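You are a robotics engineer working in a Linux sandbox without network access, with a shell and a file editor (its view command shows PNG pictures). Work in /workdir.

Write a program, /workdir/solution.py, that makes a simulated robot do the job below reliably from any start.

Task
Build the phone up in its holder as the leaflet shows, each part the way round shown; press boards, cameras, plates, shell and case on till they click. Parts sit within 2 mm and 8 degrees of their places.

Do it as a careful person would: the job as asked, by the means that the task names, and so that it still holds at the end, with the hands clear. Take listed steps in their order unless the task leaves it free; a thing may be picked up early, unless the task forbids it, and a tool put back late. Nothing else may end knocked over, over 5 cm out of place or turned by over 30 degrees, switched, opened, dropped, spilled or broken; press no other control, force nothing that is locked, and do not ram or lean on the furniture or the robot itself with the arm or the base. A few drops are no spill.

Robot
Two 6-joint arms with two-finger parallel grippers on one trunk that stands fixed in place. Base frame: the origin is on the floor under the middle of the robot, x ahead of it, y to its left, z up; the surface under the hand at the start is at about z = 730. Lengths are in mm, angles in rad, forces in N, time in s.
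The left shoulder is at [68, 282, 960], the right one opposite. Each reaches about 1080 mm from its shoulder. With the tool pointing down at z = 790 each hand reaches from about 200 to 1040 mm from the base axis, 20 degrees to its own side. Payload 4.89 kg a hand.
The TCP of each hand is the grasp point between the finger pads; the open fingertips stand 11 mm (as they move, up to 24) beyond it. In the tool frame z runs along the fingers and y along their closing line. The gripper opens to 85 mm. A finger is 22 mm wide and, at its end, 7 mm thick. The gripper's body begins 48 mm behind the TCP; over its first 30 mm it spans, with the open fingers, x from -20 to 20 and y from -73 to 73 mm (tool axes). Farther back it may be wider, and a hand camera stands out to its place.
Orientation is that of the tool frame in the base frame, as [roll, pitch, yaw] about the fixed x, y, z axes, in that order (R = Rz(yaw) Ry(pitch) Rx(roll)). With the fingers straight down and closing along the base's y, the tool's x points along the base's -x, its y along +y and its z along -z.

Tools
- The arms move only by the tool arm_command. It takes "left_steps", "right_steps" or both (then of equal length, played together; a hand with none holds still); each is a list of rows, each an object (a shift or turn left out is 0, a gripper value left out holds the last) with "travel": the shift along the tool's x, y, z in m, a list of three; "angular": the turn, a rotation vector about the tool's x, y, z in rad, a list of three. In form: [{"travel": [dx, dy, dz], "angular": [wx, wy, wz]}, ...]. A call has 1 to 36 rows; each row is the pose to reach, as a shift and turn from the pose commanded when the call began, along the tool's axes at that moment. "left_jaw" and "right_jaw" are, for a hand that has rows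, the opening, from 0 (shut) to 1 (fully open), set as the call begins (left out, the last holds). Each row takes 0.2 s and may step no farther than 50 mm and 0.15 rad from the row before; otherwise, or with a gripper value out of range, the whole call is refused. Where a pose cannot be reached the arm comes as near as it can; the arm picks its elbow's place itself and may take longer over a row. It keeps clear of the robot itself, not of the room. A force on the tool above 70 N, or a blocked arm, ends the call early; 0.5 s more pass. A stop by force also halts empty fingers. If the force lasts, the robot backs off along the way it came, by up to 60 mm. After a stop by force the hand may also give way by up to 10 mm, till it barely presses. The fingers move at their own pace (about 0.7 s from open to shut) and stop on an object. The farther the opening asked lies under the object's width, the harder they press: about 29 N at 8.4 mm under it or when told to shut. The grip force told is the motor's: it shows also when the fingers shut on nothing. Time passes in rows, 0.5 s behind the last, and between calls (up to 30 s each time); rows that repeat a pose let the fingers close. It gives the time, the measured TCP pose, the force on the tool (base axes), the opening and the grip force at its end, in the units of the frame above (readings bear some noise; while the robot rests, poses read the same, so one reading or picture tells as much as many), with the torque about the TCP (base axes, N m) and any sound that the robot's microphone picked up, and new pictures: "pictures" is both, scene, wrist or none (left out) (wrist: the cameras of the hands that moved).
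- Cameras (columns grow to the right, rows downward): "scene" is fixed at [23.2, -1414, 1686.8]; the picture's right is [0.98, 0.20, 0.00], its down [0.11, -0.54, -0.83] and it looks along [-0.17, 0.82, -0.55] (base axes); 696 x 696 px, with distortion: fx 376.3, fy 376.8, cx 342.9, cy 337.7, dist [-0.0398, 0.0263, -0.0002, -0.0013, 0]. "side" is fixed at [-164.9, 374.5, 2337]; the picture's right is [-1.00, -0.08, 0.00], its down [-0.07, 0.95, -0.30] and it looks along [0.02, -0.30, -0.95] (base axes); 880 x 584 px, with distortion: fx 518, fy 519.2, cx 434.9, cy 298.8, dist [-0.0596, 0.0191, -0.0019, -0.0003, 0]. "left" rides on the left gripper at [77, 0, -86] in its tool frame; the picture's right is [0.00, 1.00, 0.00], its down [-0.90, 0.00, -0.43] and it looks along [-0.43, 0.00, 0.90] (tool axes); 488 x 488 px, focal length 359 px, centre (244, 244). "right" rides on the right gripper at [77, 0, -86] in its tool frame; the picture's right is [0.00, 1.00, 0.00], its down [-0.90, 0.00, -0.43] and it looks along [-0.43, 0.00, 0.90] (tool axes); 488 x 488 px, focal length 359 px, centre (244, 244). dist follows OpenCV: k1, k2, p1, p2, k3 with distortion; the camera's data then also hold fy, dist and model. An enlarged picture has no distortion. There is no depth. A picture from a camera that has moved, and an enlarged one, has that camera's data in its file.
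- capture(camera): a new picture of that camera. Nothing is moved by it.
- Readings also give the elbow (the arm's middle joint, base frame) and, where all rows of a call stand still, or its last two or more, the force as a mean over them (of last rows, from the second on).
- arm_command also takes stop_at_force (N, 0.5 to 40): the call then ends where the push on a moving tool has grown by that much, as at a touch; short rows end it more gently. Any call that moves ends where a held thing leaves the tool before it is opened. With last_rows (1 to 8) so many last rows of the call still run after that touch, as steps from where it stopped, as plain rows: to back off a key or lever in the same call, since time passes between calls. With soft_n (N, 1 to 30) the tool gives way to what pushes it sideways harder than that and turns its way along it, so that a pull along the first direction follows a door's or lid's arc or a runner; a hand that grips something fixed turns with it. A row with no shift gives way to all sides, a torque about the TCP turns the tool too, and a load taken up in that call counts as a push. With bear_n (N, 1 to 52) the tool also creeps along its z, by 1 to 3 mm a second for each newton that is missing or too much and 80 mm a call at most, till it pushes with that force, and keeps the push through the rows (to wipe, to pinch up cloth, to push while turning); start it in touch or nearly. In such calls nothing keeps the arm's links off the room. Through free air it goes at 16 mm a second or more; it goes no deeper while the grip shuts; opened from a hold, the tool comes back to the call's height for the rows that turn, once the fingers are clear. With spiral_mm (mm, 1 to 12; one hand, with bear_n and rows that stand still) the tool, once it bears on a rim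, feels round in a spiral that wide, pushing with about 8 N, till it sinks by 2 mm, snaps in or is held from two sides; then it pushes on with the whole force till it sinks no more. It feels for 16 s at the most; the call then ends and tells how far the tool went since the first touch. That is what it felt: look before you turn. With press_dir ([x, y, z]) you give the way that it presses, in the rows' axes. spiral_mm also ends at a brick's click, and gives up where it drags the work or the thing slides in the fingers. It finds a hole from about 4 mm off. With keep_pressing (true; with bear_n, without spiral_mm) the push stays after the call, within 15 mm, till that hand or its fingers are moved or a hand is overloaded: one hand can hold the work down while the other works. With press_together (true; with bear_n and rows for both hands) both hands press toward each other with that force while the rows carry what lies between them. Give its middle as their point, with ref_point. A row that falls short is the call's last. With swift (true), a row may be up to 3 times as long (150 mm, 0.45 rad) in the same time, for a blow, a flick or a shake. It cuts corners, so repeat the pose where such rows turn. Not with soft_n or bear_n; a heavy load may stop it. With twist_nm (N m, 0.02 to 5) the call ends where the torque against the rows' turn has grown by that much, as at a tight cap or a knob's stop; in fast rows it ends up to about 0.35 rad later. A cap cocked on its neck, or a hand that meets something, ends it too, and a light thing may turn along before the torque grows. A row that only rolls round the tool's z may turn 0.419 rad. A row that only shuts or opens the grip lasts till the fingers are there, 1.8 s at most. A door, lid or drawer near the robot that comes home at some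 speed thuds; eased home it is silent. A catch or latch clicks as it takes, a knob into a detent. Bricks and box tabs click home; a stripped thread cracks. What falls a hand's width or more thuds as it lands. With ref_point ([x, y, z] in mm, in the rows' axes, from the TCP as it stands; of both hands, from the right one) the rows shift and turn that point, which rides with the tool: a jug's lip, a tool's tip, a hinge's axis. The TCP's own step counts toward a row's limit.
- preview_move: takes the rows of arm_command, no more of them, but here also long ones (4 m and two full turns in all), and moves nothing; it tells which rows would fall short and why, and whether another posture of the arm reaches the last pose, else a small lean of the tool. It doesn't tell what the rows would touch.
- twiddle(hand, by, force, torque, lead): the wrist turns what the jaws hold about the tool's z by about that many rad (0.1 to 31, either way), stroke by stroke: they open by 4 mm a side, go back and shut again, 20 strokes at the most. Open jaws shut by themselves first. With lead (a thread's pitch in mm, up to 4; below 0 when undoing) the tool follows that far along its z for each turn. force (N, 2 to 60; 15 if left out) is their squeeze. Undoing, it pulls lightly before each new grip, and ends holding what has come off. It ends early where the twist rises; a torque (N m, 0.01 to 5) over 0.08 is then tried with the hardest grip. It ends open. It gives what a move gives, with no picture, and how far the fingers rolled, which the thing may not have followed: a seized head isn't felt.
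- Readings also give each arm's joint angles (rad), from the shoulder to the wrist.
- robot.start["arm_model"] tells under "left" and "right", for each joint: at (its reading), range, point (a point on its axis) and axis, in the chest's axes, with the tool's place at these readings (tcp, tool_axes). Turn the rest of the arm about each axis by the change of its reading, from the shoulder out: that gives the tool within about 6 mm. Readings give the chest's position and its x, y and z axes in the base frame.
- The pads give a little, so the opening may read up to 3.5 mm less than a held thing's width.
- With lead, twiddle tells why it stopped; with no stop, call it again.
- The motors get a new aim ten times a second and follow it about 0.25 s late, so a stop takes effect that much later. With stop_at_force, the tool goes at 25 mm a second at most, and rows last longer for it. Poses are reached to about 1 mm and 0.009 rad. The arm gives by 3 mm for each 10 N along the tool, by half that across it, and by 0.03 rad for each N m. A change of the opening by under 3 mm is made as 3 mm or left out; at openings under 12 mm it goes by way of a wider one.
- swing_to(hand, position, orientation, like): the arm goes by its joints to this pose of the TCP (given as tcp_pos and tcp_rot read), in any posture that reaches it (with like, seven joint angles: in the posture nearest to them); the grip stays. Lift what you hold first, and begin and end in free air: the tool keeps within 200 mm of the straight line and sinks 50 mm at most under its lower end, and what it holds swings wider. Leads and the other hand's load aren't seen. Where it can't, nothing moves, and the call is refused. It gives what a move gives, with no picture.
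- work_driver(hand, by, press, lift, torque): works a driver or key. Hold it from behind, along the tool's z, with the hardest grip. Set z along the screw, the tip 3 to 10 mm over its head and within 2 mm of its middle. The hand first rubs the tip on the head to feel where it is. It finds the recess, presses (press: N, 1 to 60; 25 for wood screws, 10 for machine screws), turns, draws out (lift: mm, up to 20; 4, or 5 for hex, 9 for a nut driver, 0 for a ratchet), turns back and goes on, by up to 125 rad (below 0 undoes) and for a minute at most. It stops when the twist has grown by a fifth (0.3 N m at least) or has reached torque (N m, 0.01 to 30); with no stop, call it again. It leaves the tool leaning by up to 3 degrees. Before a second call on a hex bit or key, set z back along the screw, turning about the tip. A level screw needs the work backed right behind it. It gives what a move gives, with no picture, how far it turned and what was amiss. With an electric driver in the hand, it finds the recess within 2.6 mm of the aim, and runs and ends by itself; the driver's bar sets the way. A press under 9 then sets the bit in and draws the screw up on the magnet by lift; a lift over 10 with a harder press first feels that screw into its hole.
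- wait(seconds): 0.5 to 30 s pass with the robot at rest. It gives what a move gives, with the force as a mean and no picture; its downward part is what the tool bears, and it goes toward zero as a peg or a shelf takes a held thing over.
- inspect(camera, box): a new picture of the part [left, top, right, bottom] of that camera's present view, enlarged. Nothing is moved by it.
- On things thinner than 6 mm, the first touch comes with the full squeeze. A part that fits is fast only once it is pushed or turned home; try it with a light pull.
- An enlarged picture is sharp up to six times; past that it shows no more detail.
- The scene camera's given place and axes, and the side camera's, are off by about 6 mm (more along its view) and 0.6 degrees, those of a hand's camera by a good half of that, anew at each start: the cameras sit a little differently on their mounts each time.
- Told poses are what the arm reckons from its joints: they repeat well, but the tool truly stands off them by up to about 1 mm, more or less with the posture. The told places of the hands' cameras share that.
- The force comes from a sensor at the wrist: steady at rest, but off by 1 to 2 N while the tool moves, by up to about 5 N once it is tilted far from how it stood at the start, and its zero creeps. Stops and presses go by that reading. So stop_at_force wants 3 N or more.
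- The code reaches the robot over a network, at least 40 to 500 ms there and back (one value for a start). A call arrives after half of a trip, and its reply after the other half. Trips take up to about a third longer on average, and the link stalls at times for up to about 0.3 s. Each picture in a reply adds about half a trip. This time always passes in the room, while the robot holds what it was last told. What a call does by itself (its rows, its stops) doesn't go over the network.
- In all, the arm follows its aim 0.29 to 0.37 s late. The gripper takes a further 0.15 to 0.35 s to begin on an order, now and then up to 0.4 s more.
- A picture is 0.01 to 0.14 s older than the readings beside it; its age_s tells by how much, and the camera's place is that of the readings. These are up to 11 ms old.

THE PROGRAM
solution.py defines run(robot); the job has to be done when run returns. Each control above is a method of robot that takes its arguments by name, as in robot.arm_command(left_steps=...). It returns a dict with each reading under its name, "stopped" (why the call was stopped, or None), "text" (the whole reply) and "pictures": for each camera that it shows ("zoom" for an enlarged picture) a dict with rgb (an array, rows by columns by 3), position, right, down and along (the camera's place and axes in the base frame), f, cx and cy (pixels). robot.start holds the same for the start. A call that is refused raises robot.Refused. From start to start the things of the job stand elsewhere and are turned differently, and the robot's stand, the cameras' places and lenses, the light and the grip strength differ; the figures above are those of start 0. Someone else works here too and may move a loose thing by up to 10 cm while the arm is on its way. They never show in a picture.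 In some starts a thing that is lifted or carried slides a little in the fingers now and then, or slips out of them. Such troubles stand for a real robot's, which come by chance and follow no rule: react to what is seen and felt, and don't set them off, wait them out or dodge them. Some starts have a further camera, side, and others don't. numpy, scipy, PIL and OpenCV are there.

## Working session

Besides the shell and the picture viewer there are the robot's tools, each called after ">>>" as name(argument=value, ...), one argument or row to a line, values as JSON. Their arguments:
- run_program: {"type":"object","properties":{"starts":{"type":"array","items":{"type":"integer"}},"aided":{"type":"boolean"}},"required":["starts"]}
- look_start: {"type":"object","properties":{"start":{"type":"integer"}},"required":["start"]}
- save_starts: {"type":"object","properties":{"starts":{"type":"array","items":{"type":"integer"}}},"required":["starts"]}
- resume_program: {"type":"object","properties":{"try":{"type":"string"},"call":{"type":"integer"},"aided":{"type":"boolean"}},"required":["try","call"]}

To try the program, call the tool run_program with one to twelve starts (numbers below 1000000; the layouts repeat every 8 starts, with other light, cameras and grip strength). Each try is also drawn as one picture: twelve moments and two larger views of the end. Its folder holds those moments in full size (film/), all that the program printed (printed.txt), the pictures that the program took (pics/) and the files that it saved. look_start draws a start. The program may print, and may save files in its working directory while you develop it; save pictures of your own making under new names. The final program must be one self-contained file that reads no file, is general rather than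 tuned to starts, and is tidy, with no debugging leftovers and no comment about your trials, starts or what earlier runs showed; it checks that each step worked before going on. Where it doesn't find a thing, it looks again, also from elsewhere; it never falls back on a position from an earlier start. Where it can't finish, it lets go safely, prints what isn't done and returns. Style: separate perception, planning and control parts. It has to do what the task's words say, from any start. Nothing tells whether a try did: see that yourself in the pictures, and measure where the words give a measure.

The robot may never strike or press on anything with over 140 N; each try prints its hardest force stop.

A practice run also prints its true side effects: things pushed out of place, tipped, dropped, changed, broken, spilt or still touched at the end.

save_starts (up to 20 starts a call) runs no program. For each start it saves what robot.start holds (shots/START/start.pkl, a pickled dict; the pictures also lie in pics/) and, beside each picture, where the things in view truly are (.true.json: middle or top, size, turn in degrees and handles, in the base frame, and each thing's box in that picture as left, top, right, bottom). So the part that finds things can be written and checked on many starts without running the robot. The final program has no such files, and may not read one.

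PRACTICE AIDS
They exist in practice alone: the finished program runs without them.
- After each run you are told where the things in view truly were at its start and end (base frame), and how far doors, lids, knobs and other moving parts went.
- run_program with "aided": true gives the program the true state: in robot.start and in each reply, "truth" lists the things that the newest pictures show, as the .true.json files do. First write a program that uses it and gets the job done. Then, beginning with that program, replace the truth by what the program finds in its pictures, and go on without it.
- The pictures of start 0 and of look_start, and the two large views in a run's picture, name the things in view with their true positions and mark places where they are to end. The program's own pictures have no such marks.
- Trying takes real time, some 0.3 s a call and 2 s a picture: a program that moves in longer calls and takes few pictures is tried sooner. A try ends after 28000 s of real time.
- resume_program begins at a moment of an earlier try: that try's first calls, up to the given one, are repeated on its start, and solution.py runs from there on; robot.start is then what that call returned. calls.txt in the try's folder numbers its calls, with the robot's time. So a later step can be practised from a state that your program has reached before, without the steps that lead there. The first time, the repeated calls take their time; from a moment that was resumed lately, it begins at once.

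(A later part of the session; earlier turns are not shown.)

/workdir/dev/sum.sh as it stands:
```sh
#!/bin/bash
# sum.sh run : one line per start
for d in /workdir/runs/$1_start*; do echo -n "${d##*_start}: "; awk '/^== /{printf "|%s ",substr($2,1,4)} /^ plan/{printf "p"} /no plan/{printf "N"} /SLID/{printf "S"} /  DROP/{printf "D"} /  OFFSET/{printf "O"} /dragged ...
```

>>> run_program(
  starts=[3,4,9,14],
  aided=true,
)

```text
start 3: the program ran to its end; ended at 1518 s after 909 calls; force stops 0; side effects: none; picture: runs/036_start3/film.png
truly, at the start (base frame, mm): earpiece middle [620.0, 255.0, 743.0], turned -90.0 degrees; loudspeaker middle [434.0, 238.0, 736.0], turned -90.0 degrees; lithium battery middle [630.0, -165.0, 743.0], turned -90.0 degrees; sim carrier middle [632.0, -238.0, 737.0], turned -99.0 degrees; main board middle [530.0, 195.0, 741.0], turned -90.0 degrees; board shield middle [619.0, 206.0, 740.0], turned -86.0 degrees; large camera middle [440.0, 195.0, 744.0], turned -90.0 degrees; small camera middle [530.0, 140.0, 743.0], turned -90.0 degrees; charging board middle [579.0, 166.0, 735.0], turned -93.0 degrees; antenna plate middle [565.0, 255.0, 738.0], turned -90.0 degrees; rear shell middle [440.0, -200.0, 743.0], turned -90.0 degrees; bumper case middle [535.0, -200.0, 745.0], turned -90.0 degrees; precision driver middle [626.0, 351.0, 795.0], turned -90.0 degrees; precision driver middle [662.0, 351.0, 795.0], turned -90.0 degrees; precision driver middle [626.0, 387.0, 795.0], turned -90.0 degrees; precision driver middle [662.0, 387.0, 795.0], turned -90.0 degrees
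truly, at the end (base frame, mm): earpiece middle [580.0, 57.0, 756.0], turned -90.0 degrees; loudspeaker middle [592.0, -51.0, 756.0], turned -90.0 degrees; lithium battery middle [580.0, -8.0, 756.0], turned -90.0 degrees; sim carrier middle [563.0, 39.0, 753.0], turned -90.0 degrees; main board middle [573.0, 39.0, 757.0], turned -90.0 degrees; board shield middle [573.0, 39.0, 760.0], turned -90.0 degrees; large camera middle [599.0, 54.0, 757.0], turned -90.0 degrees; small camera middle [599.0, 40.0, 756.0], turned -89.0 degrees; charging board middle [567.0, -51.0, 755.0], turned -90.0 degrees; antenna plate middle [580.0, -51.0, 760.0], turned -90.0 degrees; rear shell middle [580.0, 0.0, 759.0], turned -90.0 degrees; bumper case middle [580.0, 0.0, 758.0], turned -90.0 degrees; precision driver middle [626.0, 387.0, 795.0], turned -90.0 degrees; precision driver middle [626.0, 423.0, 795.0], turned -90.0 degrees; precision driver middle [626.0, 351.0, 795.0], turned -90.0 degrees; precision driver middle [626.0, 459.0, 795.0], turned -90.0 degrees
                                                                                                                                                                                                                                                                                                                                                                                                                                                                                                                                                                                                                                                                                                                                                                                                                                                                                                                                                                                                                                                                                                                                                                                                                                                                                                                                                                             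                                                                                                                                                                                                                                                                                                                                                                                                                                                                                                                                                                                                                                                                                                                                                                                                                                                                                                                                                                                                                                                                                                                                                                                                                     .

start 4: the program ran to its end; ended at 2061 s after 1014 calls; force stops 0; side effects: none; picture: runs/036_start4/film.png
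truly, at the start (base frame, mm): vibration motor middle [440.0, 140.0, 743.0], turned -90.0 degrees; earpiece middle [595.0, 258.0, 736.0], turned -86.0 degrees; loudspeaker middle [461.0, 239.0, 736.0], turned -93.0 degrees; lithium battery middle [630.0, -165.0, 743.0], turned -90.0 degrees; sim carrier middle [620.0, -252.0, 740.0], turned -85.0 degrees; main board middle [530.0, 195.0, 741.0], turned -90.0 degrees; board shield middle [616.0, 216.0, 738.0], turned -79.0 degrees; large camera middle [440.0, 195.0, 744.0], turned -90.0 degrees; small camera middle [617.0, 140.0, 743.0], turned -95.0 degrees; charging board middle [582.0, 159.0, 735.0], turned -64.0 degrees; antenna plate middle [531.0, 239.0, 738.0], turned -100.0 degrees; rear shell middle [440.0, -200.0, 743.0], turned -90.0 degrees; bumper case middle [535.0, -200.0, 745.0], turned -90.0 degrees; phone chassis middle [580.0, 0.0, 755.0], turned -90.0 degrees; precision driver middle [626.0, 351.0, 795.0], turned -90.0 degrees; precision driver middle [626.0, 387.0, 795.0], turned -90.0 degrees
truly, at the end (base frame, mm): vibration motor middle [599.0, 30.0, 756.0], turned -90.0 degrees; earpiece middle [581.0, 58.0, 756.0], turned -90.0 degrees; loudspeaker middle [592.0, -51.0, 756.0], turned -90.0 degrees; lithium battery middle [580.0, -8.0, 756.0], turned -90.0 degrees; sim carrier middle [563.0, 39.0, 753.0], turned -90.0 degrees; main board middle [573.0, 39.0, 757.0], turned -89.0 degrees; board shield middle [573.0, 39.0, 760.0], turned -89.0 degrees; large camera middle [599.0, 54.0, 757.0], turned -91.0 degrees; small camera middle [599.0, 40.0, 756.0], turned -87.0 degrees; charging board middle [567.0, -51.0, 755.0], turned -90.0 degrees; antenna plate middle [580.0, -51.0,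 760.0], turned -89.0 degrees; rear shell middle [580.0, 0.0, 759.0], turned -90.0 degrees; bumper case middle [580.0, 0.0, 758.0], turned -90.0 degrees; precision driver middle [626.0, 387.0, 795.0], turned -90.0 degrees; precision driver middle [626.0, 423.0, 795.0], turned -90.0 degrees; precision driver middle [626.0, 351.0, 795.0], turned -90.0 degrees
                                                                                                                                                                                                                                                                                                                                                                                                                                                                                                                                                                                                                                                                                                                                                                                                                                                                                                                                                                                                                                                                                                                                                                                                                                                                                                                                                                                                                                                                                                                                                                                                                                                                                                                                                                                                                                                                                                                                                                                                                                                                                                                        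                                                                                                                                                                                                                                                                                                                                                                                                                                                                          .

start 9: the program ran to its end; ended at 2502 s after 1187 calls; force stops 0; side effects: none; picture: runs/036_start9/film.png
truly, at the start (base frame, mm): vibration motor middle [440.0, 140.0, 743.0], turned -90.0 degrees; earpiece middle [579.0, 247.0, 736.0], turned -91.0 degrees; loudspeaker middle [476.0, 223.0, 736.0], turned -93.0 degrees; lithium battery middle [633.0, -168.0, 743.0], turned -86.0 degrees; sim carrier middle [618.0, -241.0, 738.0], turned -76.0 degrees; main board middle [530.0, 210.0, 740.0], turned -89.0 degrees; board shield middle [594.0, 203.0, 738.0], turned -105.0 degrees; large camera middle [440.0, 195.0, 744.0], turned -90.0 degrees; small camera middle [530.0, 140.0, 743.0], turned -90.0 degrees; charging board middle [621.0, 156.0, 739.0], turned -90.0 degrees; antenna plate middle [530.0, 255.0, 741.0], turned -90.0 degrees; rear shell middle [440.0, -200.0, 743.0], turned -90.0 degrees; bumper case middle [535.0, -200.0, 745.0], turned -90.0 degrees; precision driver middle [626.0, 351.0, 795.0], turned -90.0 degrees; precision driver middle [626.0, 387.0, 795.0], turned -90.0 degrees; precision driver middle [662.0, 351.0, 795.0], turned -90.0 degrees
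truly, at the end (base frame, mm): vibration motor middle [599.0, 29.0, 756.0], turned -93.0 degrees; earpiece middle [580.0, 58.0, 756.0], turned -89.0 degrees; loudspeaker middle [592.0, -51.0, 756.0], turned -89.0 degrees; lithium battery middle [580.0, -8.0, 756.0], turned -90.0 degrees; sim carrier middle [563.0, 39.0, 753.0], turned -90.0 degrees; main board middle [573.0, 39.0, 757.0], turned -91.0 degrees; board shield middle [573.0, 39.0, 760.0], turned -90.0 degrees; large camera middle [599.0, 54.0, 757.0], turned -91.0 degrees; small camera middle [599.0, 40.0, 756.0], turned -90.0 degrees; charging board middle [567.0, -51.0, 755.0], turned -91.0 degrees; antenna plate middle [580.0, -51.0, 760.0], turned -89.0 degrees; rear shell middle [580.0, 0.0, 759.0], turned -90.0 degrees; bumper case middle [580.0, 0.0, 758.0], turned -90.0 degrees; precision driver middle [626.0, 387.0, 795.0], turned -90.0 degrees; precision driver middle [626.0, 423.0, 795.0], turned -90.0 degrees; precision driver middle [626.0, 351.0, 795.0], turned -90.0 degrees
                                                                                                                                                                                                                                                                                                                                                                                                                                                                                                                                                                                                                                                                                                                                                                                                                                                                                                                                                                                                                                                                                                                                                                                                                                                                                                                                                                               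                                                                                                                                                                                                                                                                                                                                                                                                                                                                                                                                                                                                                                                                                                                                                                                                                                                                                                                                                                                                                                                                                                                                                                                                                   .

start 14: the program ran to its end; ended at 1689 s after 998 calls; force stops 0; side effects: none; picture: runs/036_start14/film.png
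truly, at the start (base frame, mm): vibration motor middle [440.0, 140.0, 743.0], turned -90.0 degrees; earpiece middle [622.0, 241.0, 736.0], turned 91.0 degrees; loudspeaker middle [445.0, 238.0, 736.0], turned -91.0 degrees; lithium battery middle [630.0, -165.0, 743.0], turned -90.0 degrees; sim carrier middle [632.0, -249.0, 741.0], turned -95.0 degrees; main board middle [540.0, 194.0, 741.0], turned -91.0 degrees; board shield middle [613.0, 195.0, 741.0], turned -91.0 degrees; large camera middle [440.0, 195.0, 744.0], turned -90.0 degrees; small camera middle [530.0, 140.0, 743.0], turned -90.0 degrees; charging board middle [620.0, 140.0, 742.0], turned -90.0 degrees; antenna plate middle [530.0, 255.0, 741.0], turned -90.0 degrees; rear shell middle [440.0, -200.0, 743.0], turned -90.0 degrees; bumper case middle [528.0, -204.0, 745.0], turned -86.0 degrees; precision driver middle [626.0, 351.0, 795.0], turned -90.0 degrees; precision driver middle [662.0, 351.0, 795.0], turned -90.0 degrees; precision driver middle [626.0, 387.0, 795.0], turned -90.0 degrees
truly, at the end (base frame, mm): vibration motor middle [599.0, 29.0, 756.0], turned -89.0 degrees; earpiece middle [580.0, 58.0, 756.0], turned -90.0 degrees; loudspeaker middle [592.0, -51.0, 756.0], turned -90.0 degrees; lithium battery middle [581.0, -8.0, 756.0], turned -90.0 degrees; sim carrier middle [563.0, 39.0, 753.0], turned -90.0 degrees; main board middle [573.0, 39.0, 757.0], turned -90.0 degrees; board shield middle [573.0, 39.0, 760.0], turned -90.0 degrees; large camera middle [599.0, 54.0, 757.0], turned -90.0 degrees; small camera middle [599.0, 40.0, 756.0], turned -90.0 degrees; charging board middle [567.0, -50.0, 755.0], turned -90.0 degrees; antenna plate middle [580.0, -50.0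, 760.0], turned -91.0 degrees; rear shell middle [580.0, 0.0, 759.0], turned -90.0 degrees; bumper case middle [580.0, 0.0, 758.0], turned -90.0 degrees; precision driver middle [626.0, 387.0, 795.0], turned -90.0 degrees; precision driver middle [626.0, 423.0, 795.0], turned -90.0 degrees; precision driver middle [626.0, 351.0, 795.0], turned -90.0 degrees
                                                                                                                                                                                                                                                                                                                                                                                                                                                                                                                                                                                                                                                                                                                                                                                                                                                                                                                                                                                                                                                                                                                                                                                                                                                                                                                                                                                                                                                                                                                                                                                                                                                                                                                                                                                                                                                                                                                                                                                                                                                                                                                       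                                                                                                                                                                                                                                                                                                                                                                                                                                                                           .
```

```bash
cd /workdir; dev/sum.sh 036; wc -l dev/src/*
```

```text
14: |main pD!pp*|larg pOD!p*|smal p*|vibr pD!ppppO.|earp ppD!pp.|char p*|loud pp.|batt pO(3.1)r.|boar pD!pO*|ante p*|rear pD!p.*|SIM p>14>-1|bump pD!pO.* [998,165]
3: |main pD!p*|larg pO*|smal p*|vibr pS.|earp pD!pp.|char ppD!pp*|loud pSpOS(3.6)r.|batt pLD!p.|boar pD!pp*|ante pO*|rear pOD!.*|SIM pL!ppD!pp!>-1|bump pOp.* [909,133]
4: |main pOD!NnrNnrNnrNnrNnrNnrNnrNnrpp*|larg pO*|smal pO*|vibr p.|earp p.|char p!pD!pp*|loud ppD!pp.|batt pD!pO.|boar pD!p*|ante pp!p!pOD!p*|rear p.*|SIM pp>-1|bump pOD!p.* [1014,197]
9: |main ppD!ppO*|larg p*|smal pO*|vibr pD!p!pSppp.|earp p.|char pp*|loud p.|batt pD!p.|boar ppO*|ante pOD!pp*|rear p.*|SIM pp!p>13>-1|bump pO.* [1187,244]
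   95 dev/src/00_geometry.py
  168 dev/src/10_models.py
  454 dev/src/20_perception.py
  189 dev/src/25_finding.py
  383 dev/src/30_planning.py
  217 dev/src/40_control.py
  424 dev/src/50_job.py
 1930 total
```

```bash
cd /workdir; dev/log.sh 036_start4 main 60 | cut -c1-200; cat dev/src/50_job.py
```

```text
== main board (call 47, cpu 4)
 #53 measure 0.86/0.86/0.83 [-50.2 194.9 -9.5] [-0. -0. -0.]
 plan 3.1 w 26.2 bite 2.9 slack 2.5 at [ 0. 0. -1.9] pick 0/0 -> [-7. 39. 5.] 0/0
 #56 follow 0.79/0.64 [0.43 0.28 0.08] [ 0.1 -0.6 0.1] open 31.5
 #61 gripped 0.63/0.56 [ 0.34 -0.03 0.1 ] [-1.2 -0.9 -0. ] open 25.9
 OFFSET -2.0 0.9
 DROP at [-9. 40. 30.]
 #65 T: tcp-aim [ 0.06 0.2 -0.3 ] F [-0.4 0.2 -0.2] open 19.9 injected drop
Trying again: the left arm was injected drop.
 #73 measure 0.27/0.27/0.20 seat [-3.6 -1.8 0.25] [ 4.5 -16. 1.9]
 #81 measure 0.80/0.80/0.73 [-34.2 97.6 -17.6] [ 6.9 -7.2 -84.1]
 no plan
 nudge (array([0. , 0. , 2.9]), 0, array([-14.8, -6.1, 0. ]))
 #87 dragged [-14.78 -6.12 0. ] F [-0.3 -0.1 0.1]
 #94 measure 0.78/0.78/0.74 [-34.8 97.1 -17.7] [ 6.9 -7.4 -84.6]
 #100 measure 0.79/0.79/0.73 [-34.7 97. -17.6] [ 6.6 -7.1 -84.6]
 no plan
 nudge (array([0. , 0. , 2.9]), 0, array([-14.8, -6.1, 0. ]))
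 #106 dragged [-14.78 -6.12 0. ] F [-0.2 -0.2 0.1]
 #113 measure 0.77/0.77/0.76 [-35.1 96.6 -17.7] [ 6.9 -7.2 -84.8]
 #119 measure 0.79/0.79/0.74 [-35.3 96.4 -17.8] [ 6.6 -7. -84.8]
 no plan
 nudge (array([0. , 0. , 2.9]), 0, array([-27.7, -11.5, 0. ]))
 #122 dragged [0. 0. 0.] F [-0.5 -0.2 3. ]
 #129 measure 0.79/0.79/0.72 [-35.3 96.5 -17.6] [ 6.6 -7. -84.5]
 no plan
 nudge (array([0. , 0. , 2.9]), 0, array([-21.2, -21.2, 0. ]))
 #135 dragged [-21.21 -21.21 0. ] F [-0.2 -0.3 -0.1]
 #142 measure 0.29/0.00/0.06 [-61.5 94.1 -14.3] [ 133. -121.3 0. ]
 #150 measure 0.79/0.79/0.75 [-35.5 96. -17.7] [ 6.6 -7. -84.8]
 no plan
 nudge (array([0. , 0. , 2.8]), 0, array([-21.2, -21.2, 0. ]))
 #156 dragged [-21.21 -21.21 0. ] F [ 0.3 -0.4 -0.4]
 #163 measure 0.77/0.00/0.20 [-35.5 95.6 -15.5] [ 130.1 -120.7 -1.1]
 #169 measure 0.78/0.78/0.74 [-36. 95.6 -17.7] [ 6.6 -6.8 -85.2]
 no plan
 nudge (array([0. , 0. , 2.8]), 0, array([-27.7, -11.5, 0. ]))
 #175 dragged [-27.72 -11.48 0. ] F [ 0.1 -0.1 -0.7]
 #182 measure 0.78/0.78/0.71 [-36.3 95.3 -17.8] [ 6.2 -7.3 -85.5]
 #188 measure 0.77/0.77/0.74 [-36.4 95.4 -17.9] [ 6.5 -6.8 -85.5]
 no plan
 nudge (array([0. , 0. , 2.8]), 0, array([-8., 0., 0.]))
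 #194 dragged [-8. 0. 0.] F [-0.1 -0.2 -0.3]
 #201 measure 0.78/0.78/0.76 [-36.7 95.3 -17.9] [ 6.4 -6.8 -85.6]
 no plan
 nudge (array([0. , 0. , 2.8]), 0, array([-8., 0., 0.]))
 #207 dragged [-8. 0. -0.] F [-0.1 -0.9 -0.4]
 #214 measure 0.74/0.74/0.73 [-38.1 95.3 -20.1] [ -0. -0. -87.7]
 plan 11.4 w 26.2 bite 0.5 slack 2.5 at [-10.5 0. 4.3] pick -88/20 -> [-49. 195. -10.] 0/20
 #217 follow 0.80/0.49 [0.17 0.23 0.05] [-0.3 -1.1 -0.1] open 31.1
 #224 gripped 0.68/0.38 [-0.47 -0.05 -0.01] [ 0.6 -1.2 0.1] open 25.9
 #227 in_hand 0.68 open 25.9
 drop 0.0 left 0.3 [-0.1 -0.1 -0.1] [-0.07 0.44 0.32]
 #238 measure 0.87/0.87/0.81 [-49.4 195.1 -9.5] [ 0. -0. -0.4]
 plan 3.1 w 26.2 bite 2.9 slack 2.5 at [ 0. 0. -1.9] pick -0/0 -> [-7. 39. 5.] 0/0
 #241 follow 0.80/0.64 [0.3 0.16 0.06] [ 0. -0.6 0. ] open 31.5
 #246 gripped 0.63/0.56 [ 0.34 -0.12 0.24] [-2.4 -0.9 -0.3] open 25.9
 #249 in_hand 0.91 open 25.9
 drop 5.6 left -0.0 [-0.4 -0.2 0.4] [ 0.23 -0.19 5.61]
 #260 measure 0.88/0.88/0.73 seat [-0.26 -0.2 1.85] [-0. -0. 1.]
# ======================================================================================
# The job
# ======================================================================================

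TABLE_HEIGHT = 730.0
CLICK_FORCES = (22, 31, 40)
LIGHT, FIRM = 1.2, 6.0  # how far under a part's width the jaws go; a firm pinch slips off a plate that is upside down
HANDLINGS = 24
PLAUSIBLE, CERTAIN = 0.8, 0.95      # the scores from which a close sighting is believed at a pinch, and at once
VIEW_SPAN = 225.0
CLOSE_VIEWS = ((0, 27), (0, -10), (60, -10), (0, 55))    # the hand's yaw and pitch, the best first


class Worker:
    """One arm's share of the job."""

    def __init__(self, robot, side, fitted):
        self.arm, self.fitted = Arm(robot, side), fitted
        self.sign = 1 if side == 'left' else -1
        self.parts = [part for part in PARTS if part.side == side]
        self.home = placed(upright(), (470, 400 * self.sign, TABLE_HEIGHT + 280))
        self.bench = None
        self.imprint = None     # how the part in the hand looked when it was gripped

    # ---- Getting about and looking ----

    def travel(self, target, jaw=None):
        self.arm.travel(target, self.bench.height(SAFE) if self.bench else TABLE_HEIGHT + 100, jaw)

    def park(self):
        try:
            self.travel(self.home, WIDEST)
        except OutOfReach:
            self.arm.unwind(self.home)

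    def withdraw(self):
        """Parks the arm if it can be, whatever came before."""
        try:
            self.park()
        except (Trouble, self.arm.robot.Refused) as trouble:
            print(f'Not parked: {trouble}.')

    def view(self, point, yaw, pitch, away, radius=None):
        """A picture of the point with the open hand turned and leant so, in degrees.

        The hand keeps to the middle of the bench, and leans outwards for what lies beside that.
        """
        frame = self.bench.chassis if self.bench else np.eye(4)
        aside = apply(inv(frame), point)[1]
        roll = turn(EX, np.sign(aside) * np.arcsin(np.clip((abs(aside) - VIEW_SPAN) / away, 0, 0.6)))
        target = viewpoint(point, frame @ roll @ upright(yaw, pitch), away, self.arm.camera)
        tips = target @ self.arm.tips(WIDEST)
        if self.bench and not self.bench.has_room(tips) or not self.arm.reachable(tips):
            raise OutOfReach(f'the {self.arm.side} hand cannot look from there')
        self.travel(target, WIDEST)
        return self.arm.look(point, radius) if radius else self.arm.look()

    @staticmethod
    def mask(view, solids):
        for S in solids:
            view.hide(apply(S, CUBE))

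    def close_views(self, part, T):
        """Two views of the part from different sides, or three once a grasp has failed."""
        shape, views = SHAPES[part.name], []
        middle = apply(T, shape.middle)
        for yaw, pitch in CLOSE_VIEWS:
            if len(views) < 2 + bool(self.bench.failed):
                with suppress(OutOfReach):
                    views.append(self.view(middle, yaw * self.sign, pitch, 200 + shape.radius / 2, shape.radius + 11))
        for view in views:
            if part is SIM and self.bench.in_slot(T):
                view.hide(apply(self.bench.chassis, ABOVE_SLOT))
            elif self.bench.over_chassis(middle):
                view.rim = self.bench.height(RIBS)
        return views

    # ---- Learning the bench ----

    def get_bearings(self):
        """Finds the chassis and the tray, and by the empty chassis calibrates the camera and the fingers."""
        arm = self.arm
        for x, y in ((560, 0), (560, 200), (560, -200), (400, 0)):
            view = self.view(np.array([x, y, TABLE_HEIGHT]), 0, 25, 380)
            score, chassis = find_flat('chassis from afar', view, TABLE_HEIGHT - MAT, rad(np.arange(0, 360, 8)), 3)
            if score < 1:
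                continue
            self.bench = Bench(arm.side, chassis, self.fitted, arm.reachable)
            middle = apply(chassis, (0, 0, FLOOR))
            views = [self.view(middle, yaw * self.sign, pitch, 200, 72) for yaw, pitch in ((0, 25), (0, -10), (60, 0), (-90, 0))]
            mount, chassis, quality = calibrate(views, chassis)
            if quality > 0.75:
                break
            self.bench = None
        else:
            raise Trouble('no empty chassis is to be seen')
        arm.mount, self.bench.chassis = mount, chassis
        floor = chassis @ shift(0, -10, FLOOR) @ upright() @ inv(arm.tips(0))
        self.travel(shift(z=8) @ floor, 0)
        if not arm.feel(shift(z=-6) @ floor):
            raise Trouble('the floor of the chassis is not where it was seen')
        arm.go(shift(z=-1.2) @ arm.aim)
        arm.stretch[2] += arm.tcp[2, 3] - floor[2, 3]
        self.travel(shift(z=8) @ floor, 16)
        tips = arm.tcp @ arm.tips(arm.opening)
        arm.stretch[:2] += find_fingers(arm.look(apply(tips, (PAD_HALF_WIDTH, 0, -5)), 18), tips, arm.opening)
        view = self.view(apply(chassis, (-40, 190 * self.sign, TRAY)), 0, 25, 420)
        score, self.bench.tray = find_flat('tray', view, self.bench.height(TRAY), heading(chassis) + rad(np.arange(-30, 31, 3)), 4)
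        if score < 1:
            raise Trouble(f'the {arm.side} tray is not to be seen')
        x, y = SHAPES['tray'].size[:2] / 2 - 12
        views = [self.view(apply(self.bench.tray, (end * x, -self.sign * y, 0)), 0, 25, 200, 36) for end in (1, -1)]
        self.bench.tray = refine_flat('tray', views, self.bench.tray)

    def survey(self):
        """Looks over the tray and notes where its parts lie now."""
        bench = self.bench
        view = self.view(bench.tray[:3, 3], 0, 25, 400, 142)
        self.mask(view, bench.blocks(HOLDER_BLOCKS + CHASSIS_BLOCKS))
        waiting = [part for part in self.parts if part not in self.fitted]
        elsewhere = {part: T for part, T in bench.loose.items() if not pick_pixels(view.clear, view.project([T[:3, 3]]))[0]}
        waiting = [part for part in waiting if part not in elsewhere]
        found = sort_out(waiting, view, bench.height(TRAY + 4), bench.loose)
        found = {part: best_way_round(part, T, bench.loose.get(part, bench.chassis)) for part, T in found.items()}
        bench.loose = {**elsewhere, **found}

    def examine(self, part, T):
        """How well close views bear out that the part lies at about T, and its pose there."""
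        bench, shape = self.bench, SHAPES[part.name]
        for _ in range(2):
            views = self.close_views(part, T) if bench.in_bounds(T[:3, 3]) else []
            if len(views) < 2:
                return 0, T
            sighting = measure(part, views, T, partial(bench.doubt, part))
            if np.allclose(T, bench.delivery(part)):
                seated = in_place(part, views, T)
                agreed = sighting.score() > PLAUSIBLE and distance(shape, sighting.pose, seated.pose) < 2
                beaten = face_up(sighting.pose) and sighting.merit() > seated.merit() + 0.22
                shows = seated.markings > 0.2 and seated.score() > PLAUSIBLE and not beaten
                if (agreed or shows) and bench.delivered(part, seated.pose):
                    return np.inf, seated.pose
            moved = distance(shape, sighting.pose, T)
            T = bench.rested(part, sighting.pose)
            if sighting.score() < 0.6 or moved < 9:
                break
        return sighting.score(), T

    def guesses(self, part):
        """Poses at which the part may lie: where it was last, then what pictures from round about suggest."""
        bench = self.bench
        last = bench.loose.get(part)
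        if last is not None:
            yield last
        centre = (bench.stand(part) if last is None else last)[:3, 3]
        spots = [apply(bench.chassis, (x, y * self.sign, TRAY + 4)) for x in (-140, 40) for y in (-60, 90, 240)]
        spots = [np.r_[centre[:2], bench.height(TRAY + 4)], apply(bench.chassis, (0, 0, FLOOR + 4))] + spots
        for yaw, enough in ((0, 0.85), (40 * self.sign, 0.7)):
            for spot in sorted(spots, key=lambda spot: norm(spot[:2] - centre[:2])):
                try:
                    view = self.view(spot, yaw, 25, 340, 115)
                except OutOfReach:
                    continue
                self.mask(view, [S for other, T in bench.loose.items() if other != part for S in T @ part_solids(other)])
                if spot[2] < bench.height(0):
                    self.mask(view, bench.blocks(HOLDER_BLOCKS + CHASSIS_BLOCKS))
                sightings = [sighting for sighting in search(part, view, spot[2]) if bench.in_bounds(sighting.pose[:3, 3])]
                yield from (sighting.pose for sighting in sightings[:3] if sighting.score() > enough)

    def locate(self, part):
        """The part's pose: the first that close views leave in no doubt, or else the likeliest."""
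        bench, tried, likeliest, certainty = self.bench, [], None, 0.5
        last = bench.loose.get(part, bench.chassis)
        for guess in self.guesses(part):
            if any(bench.is_at(guess, other, 3, 9, 15) for other in tried):
                continue
            tried.append(guess)
            score, T = self.examine(part, guess)
            belief = score - bench.doubt(part, T) - 0.1 * (not face_up(T))
            if score > PLAUSIBLE and belief > certainty:
                likeliest, certainty = T, belief
            if certainty >= CERTAIN:
                break
        if likeliest is None:
            raise Lost(f'the {part.name} is not to be found')
        bench.sighted.append((part, likeliest))
        bench.loose[part] = best_way_round(part, likeliest, last)
        return bench.loose[part]

    # ---- Handling a part ----

    def pick(self, part, T, grasp):
        """Grips the part; gives its pose in the tool's frame."""
        arm, shape = self.arm, SHAPES[part.name]
        tool = grasp.tips @ inv(arm.tips(grasp.width))
        rise = shape.size.max() * np.sin(tilt(inv(levelled(T)) @ T)) / 2 + 14
        self.travel(shift(*(rise * grasp.way)) @ T @ tool, grasp.width + 2 * grasp.slack)
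        arm.trim(grasp.way)
        sighting = follow(part, arm.look(apply(T, shape.middle), shape.radius + 5), T, arm.tcp)
        if sighting.score() < 0.7 or norm(sighting.pose[:3, 3] - T[:3, 3]) > 2.5:
            raise Trouble(f'the {part.name} no longer lies where it was')
        T = shift(*(sighting.pose[:2, 3] - T[:2, 3])) @ T
        if arm.lower(T @ tool, grasp.way) > 1.5:
            raise Trouble(f'the fingers met something beside the {part.name}')
        squeeze = LIGHT if grasp.bite < SHALLOW and T[2, 2] < 0 and not part.tumbles else FIRM
        arm.narrowest = grasp.width - squeeze / 2
        if grasp.bite < SHALLOW:
            arm.pinch(grasp.width - squeeze, grasp.way)
        else:
            arm.set_jaw(grasp.width - LIGHT)
            arm.set_jaw(grasp.width - squeeze)
        if not arm.holding() or arm.opening > grasp.width + 1.5:
            raise Trouble(f'the fingers did not close on the {part.name}')
        held = inv(arm.tcp) @ T
        held[1, 3] += arm.stretch[1] - apply(held, part_solids(part)[0][:3, 3])[1]
        view = arm.look(apply(arm.tcp @ held, shape.middle), shape.radius + 5)
        sighting, self.imprint = as_gripped(part, view, arm.tcp @ held, arm.tcp)
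        if sighting.score() < 0.6:
            raise Trouble(f'the {part.name} is not seen between the fingers')
        if angle_between(sighting.pose, T) > rad(6):
            raise Trouble(f'the {part.name} lies askew between the fingers')
        held = inv(arm.tcp) @ sighting.pose
        arm.load = apply(held, shape.corners)
        return held

    def check_hold(self, part, held):
        """The part's pose in the tool's frame as the camera sees it now."""
        arm, shape = self.arm, SHAPES[part.name]
        if not arm.holding():
            raise Trouble(f'the {part.name} slipped out of the fingers')
        view = arm.look(apply(arm.tcp @ held, shape.middle), shape.radius + 5)
        sighting = in_hand(self.imprint, view, arm.tcp @ held, arm.tcp)
        if sighting.edges < 0.45:
            raise Trouble(f'the {part.name} is not seen in the fingers')
        held = inv(arm.tcp) @ sighting.pose
        arm.load = apply(held, shape.corners)
        return held

    def set_down(self, part, held, width, goal):
        """Carries the part to the goal, or as near above it as the fingers have room to open."""
        arm, bench = self.arm, self.bench
        self.travel(shift(z=bench.height(SAFE - 8) - goal[2, 3]) @ goal @ inv(held))
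        held = self.check_hold(part, held)
        drop = release_height(goal @ inv(held) @ arm.tips(width), width, bench.obstacles(part), margin=0.4)[0]
        target = shift(z=drop) @ goal @ inv(held)
        arm.go(shift(z=max(bench.height(14.5) - goal[2, 3] - drop, 7) if goal[2, 3] > bench.height(0) else 7) @ target, step=5)
        arm.trim()
        left = arm.lower(target)
        print('  drop %.1f left %.1f' % (drop, left), arm.force, untwist(inv(goal) @ arm.tcp @ held)[:3])

    def feed_slot(self, part, held, goal):
        """Carries the SIM carrier to its slot and feeds it in as far as the fingers allow."""
        arm, bench = self.arm, self.bench
        inwards = bench.chassis[:3, 0]
        depth = SHAPES[part.name].size[0] - SLOT_ENTRY
        before = goal @ shift(x=-depth - 5)

        def feed(target, force):
            arm.go(target, step=1.5, stop_at_force=force)
            print('    got', untwist(inv(goal) @ arm.tcp @ held)[:3], arm.force)
            return depth + ((arm.tcp @ held)[:3, 3] - goal[:3, 3]) @ inwards

        self.travel(shift(z=12) @ before @ inv(held))
        held = self.check_hold(part, held)
        arm.go(shift(z=6) @ before @ inv(held), step=3)
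        arm.trim()
        arm.lower(before @ inv(held))
        held = self.check_hold(part, held)
        for y, z in ((0, 0), (0, 0.4), (0, -0.4), (0, 0.8), (0, -0.8), (0.6, 0), (-0.6, 0), (0, 1.2), (0, -1.2)):
            aside = shift(*(bench.chassis[:3, :3] @ (0, y, z)))
            arm.go(aside @ before @ shift(x=-2.2) @ inv(held), step=3.6)
            arm.trim(-inwards)
            print('  try', y, z, untwist(inv(goal) @ arm.tcp @ held)[:3])
            inside = feed(aside @ goal @ inv(held), 4)
            if 3 < inside < depth - 1:
                inside = feed(aside @ goal @ inv(held), 8)
            if inside > depth - 2.5:
                return
        arm.go(before @ inv(held), step=3)
        raise Trouble(f'the {part.name} does not go into its slot')

    def let_go(self, width):
        arm = self.arm
        arm.set_jaw(width + 3.6)
        arm.load = arm.load[:0]
        arm.go(shift(z=8) @ arm.aim, step=2.7, rest=0)

    def free(self, part, T, skip):
        """Draws a part that can't be gripped into the open."""
        arm, bench = self.arm, self.bench
        plan = plan_drag(part, T, bench.obstacles(part), skip)
        if plan is None:
            raise Trouble(f'there is no way to get at the {part.name}')
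        target = plan[0] @ inv(arm.tips(0))
        self.travel(shift(z=9) @ target, 0)
        arm.trim()
        bench.loose[part] = shift(*arm.drag(target, [plan[1]])) @ T

    def move(self, part, T, plan):
        """Takes the part one step nearer to its place."""
        arm, bench = self.arm, self.bench
        width, origin = plan.grasp.width, None
        try:
            held = self.pick(part, T, plan.grasp)
            origin = arm.aim
            arm.go(shift(z=6) @ origin, step=2, rest=0)
            if part is SIM and np.allclose(plan.goal, bench.delivery(part)):
                self.feed_slot(part, held, plan.goal)
            else:
                self.set_down(part, held, width, plan.goal)
            bench.loose[part], bench.failed = plan.goal, []
        except Trouble:
            bench.failed.append(T @ plan.grasp.tips)
            if origin is not None and arm.holding():
                self.travel(shift(z=10) @ origin)
                arm.lower(origin)
            elif origin is not None:
                bench.loose[part] = bench.fallen(part, arm.tcp @ held)
            raise
        finally:
            self.let_go(width)

    def press(self, part, heard):
        """Presses the part into its seat with the shut fingers; tells whether it sits home.

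        A part that hangs on the rim of its seat is first rubbed round, so that it drops in.
        """
        arm, seat = self.arm, self.bench.seat(part)
        x, y, pitch = part.thumb
        spot = seat @ shift(x, y, part.height)
        target = spot @ upright(0, pitch) @ shift(x=PAD_HALF_WIDTH * np.sign(pitch)) @ inv(arm.tips(0))
        highest = 2.6 if part.clicks else 1.1

        def touch():
            arm.feel(shift(z=-3) @ target)
            print('  touch %.2f' % (arm.tcp[2, 3] - target[2, 3]), arm.clicks - heard)
            return arm.tcp[2, 3] - target[2, 3]

        self.travel(shift(z=9) @ target, 0)
        arm.trim()
        proud = touch()
        if highest < proud < part.guide + 2.5:
            arm.go(shift(z=proud + 2.5) @ target)
            arm.drag(shift(z=proud) @ target, [(1.2 + 0.15 * k) * turn(EZ, 1.3 * k)[:3, 0] for k in range(10)])
            arm.go(shift(z=proud + 2.5) @ target)
            proud = touch()
        for force in CLICK_FORCES if part.clicks else (6,):
            if not -1.2 < proud < highest:
                break
            proud = arm.push(-EZ, force)[2, 3] - target[2, 3]
            print('  press %d %.2f' % (force, proud), arm.clicks - heard)
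            if arm.clicks > heard or not part.clicks:
                return True
            proud = touch()
        self.bench.loose[part] = shift(z=proud / 2) @ seat
        return False

    def push_in(self, part):
        """Pushes the SIM carrier home with the side of the shut fingers; tells whether it is flush."""
        arm, chassis = self.arm, self.bench.chassis
        flush = chassis @ shift(WALL - PAD_HALF_WIDTH, part.seat[1], -1.5) @ upright() @ inv(arm.tips(0))
        inwards = chassis[:3, 0]
        self.travel(shift(*(-(SLOT_ENTRY + 8) * inwards)) @ flush, 0)
        for force in (4, 8, 8, 8, 11, 11, 11):
            arm.go(shift(*((1 + force / 3) * inwards)) @ flush, step=2, stop_at_force=force)
            left = (flush[:3, 3] - arm.tcp[:3, 3]) @ inwards
            print('  pushed', left, arm.force)
            if left < 0.5:
                break
        arm.go(shift(*(-6 * inwards)) @ arm.aim, step=3)
        mouth = chassis @ shift(WALL, part.seat[1], part.seat[2] + part.height / 2)
        return left < 1 and slot_filled(self.view(mouth[:3, 3], 0, -30, 200, 24), mouth)

    def fit(self, part):
        """Brings the part to its place and makes it fast."""
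        bench, heard, balks = self.bench, self.arm.clicks, 0
        self.survey()
        for count in range(HANDLINGS):
            try:
                T = self.locate(part)
                if bench.delivered(part, T) and balks < 3:
                    balks += 1
                    if self.push_in(part) if part is SIM else self.press(part, heard):
                        del bench.loose[part]
                        self.fitted.append(part)
                        return
                elif plan := bench.plan(part, T, 0.6 * count):
                    balks = 0
                    self.move(part, T, plan)
                else:
                    balks = 0
                    self.free(part, T, count % 3)
            except Lost:
                raise
            except Trouble as trouble:
                print(f'Trying again: {trouble}.')
                if isinstance(trouble, OutOfReach):
                    self.park()
        raise Trouble(f'the {part.name} could not be fitted')


def assemble(workers, fitted):
    for side in ('right', 'left'):
        if workers[side].bench is None:
            workers[side].get_bearings()
            if side == 'right':
                workers[side].park()
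    busy = workers['left']
    for part in PARTS[len(fitted):]:
        if workers[part.side] is not busy:
            busy.park()
            busy = workers[part.side]
        busy.fit(part)
    busy.park()


def run(robot):
    fitted = []
    workers = {side: Worker(robot, side, fitted) for side in ('left', 'right')}
    try:
        assemble(workers, fitted)
    except (Trouble, robot.Refused) as trouble:
        print(f'Stopped: {trouble}. Not done: {", ".join(part.name for part in PARTS if part not in fitted) or "nothing"}.')
        for worker in workers.values():
            worker.withdraw()
```

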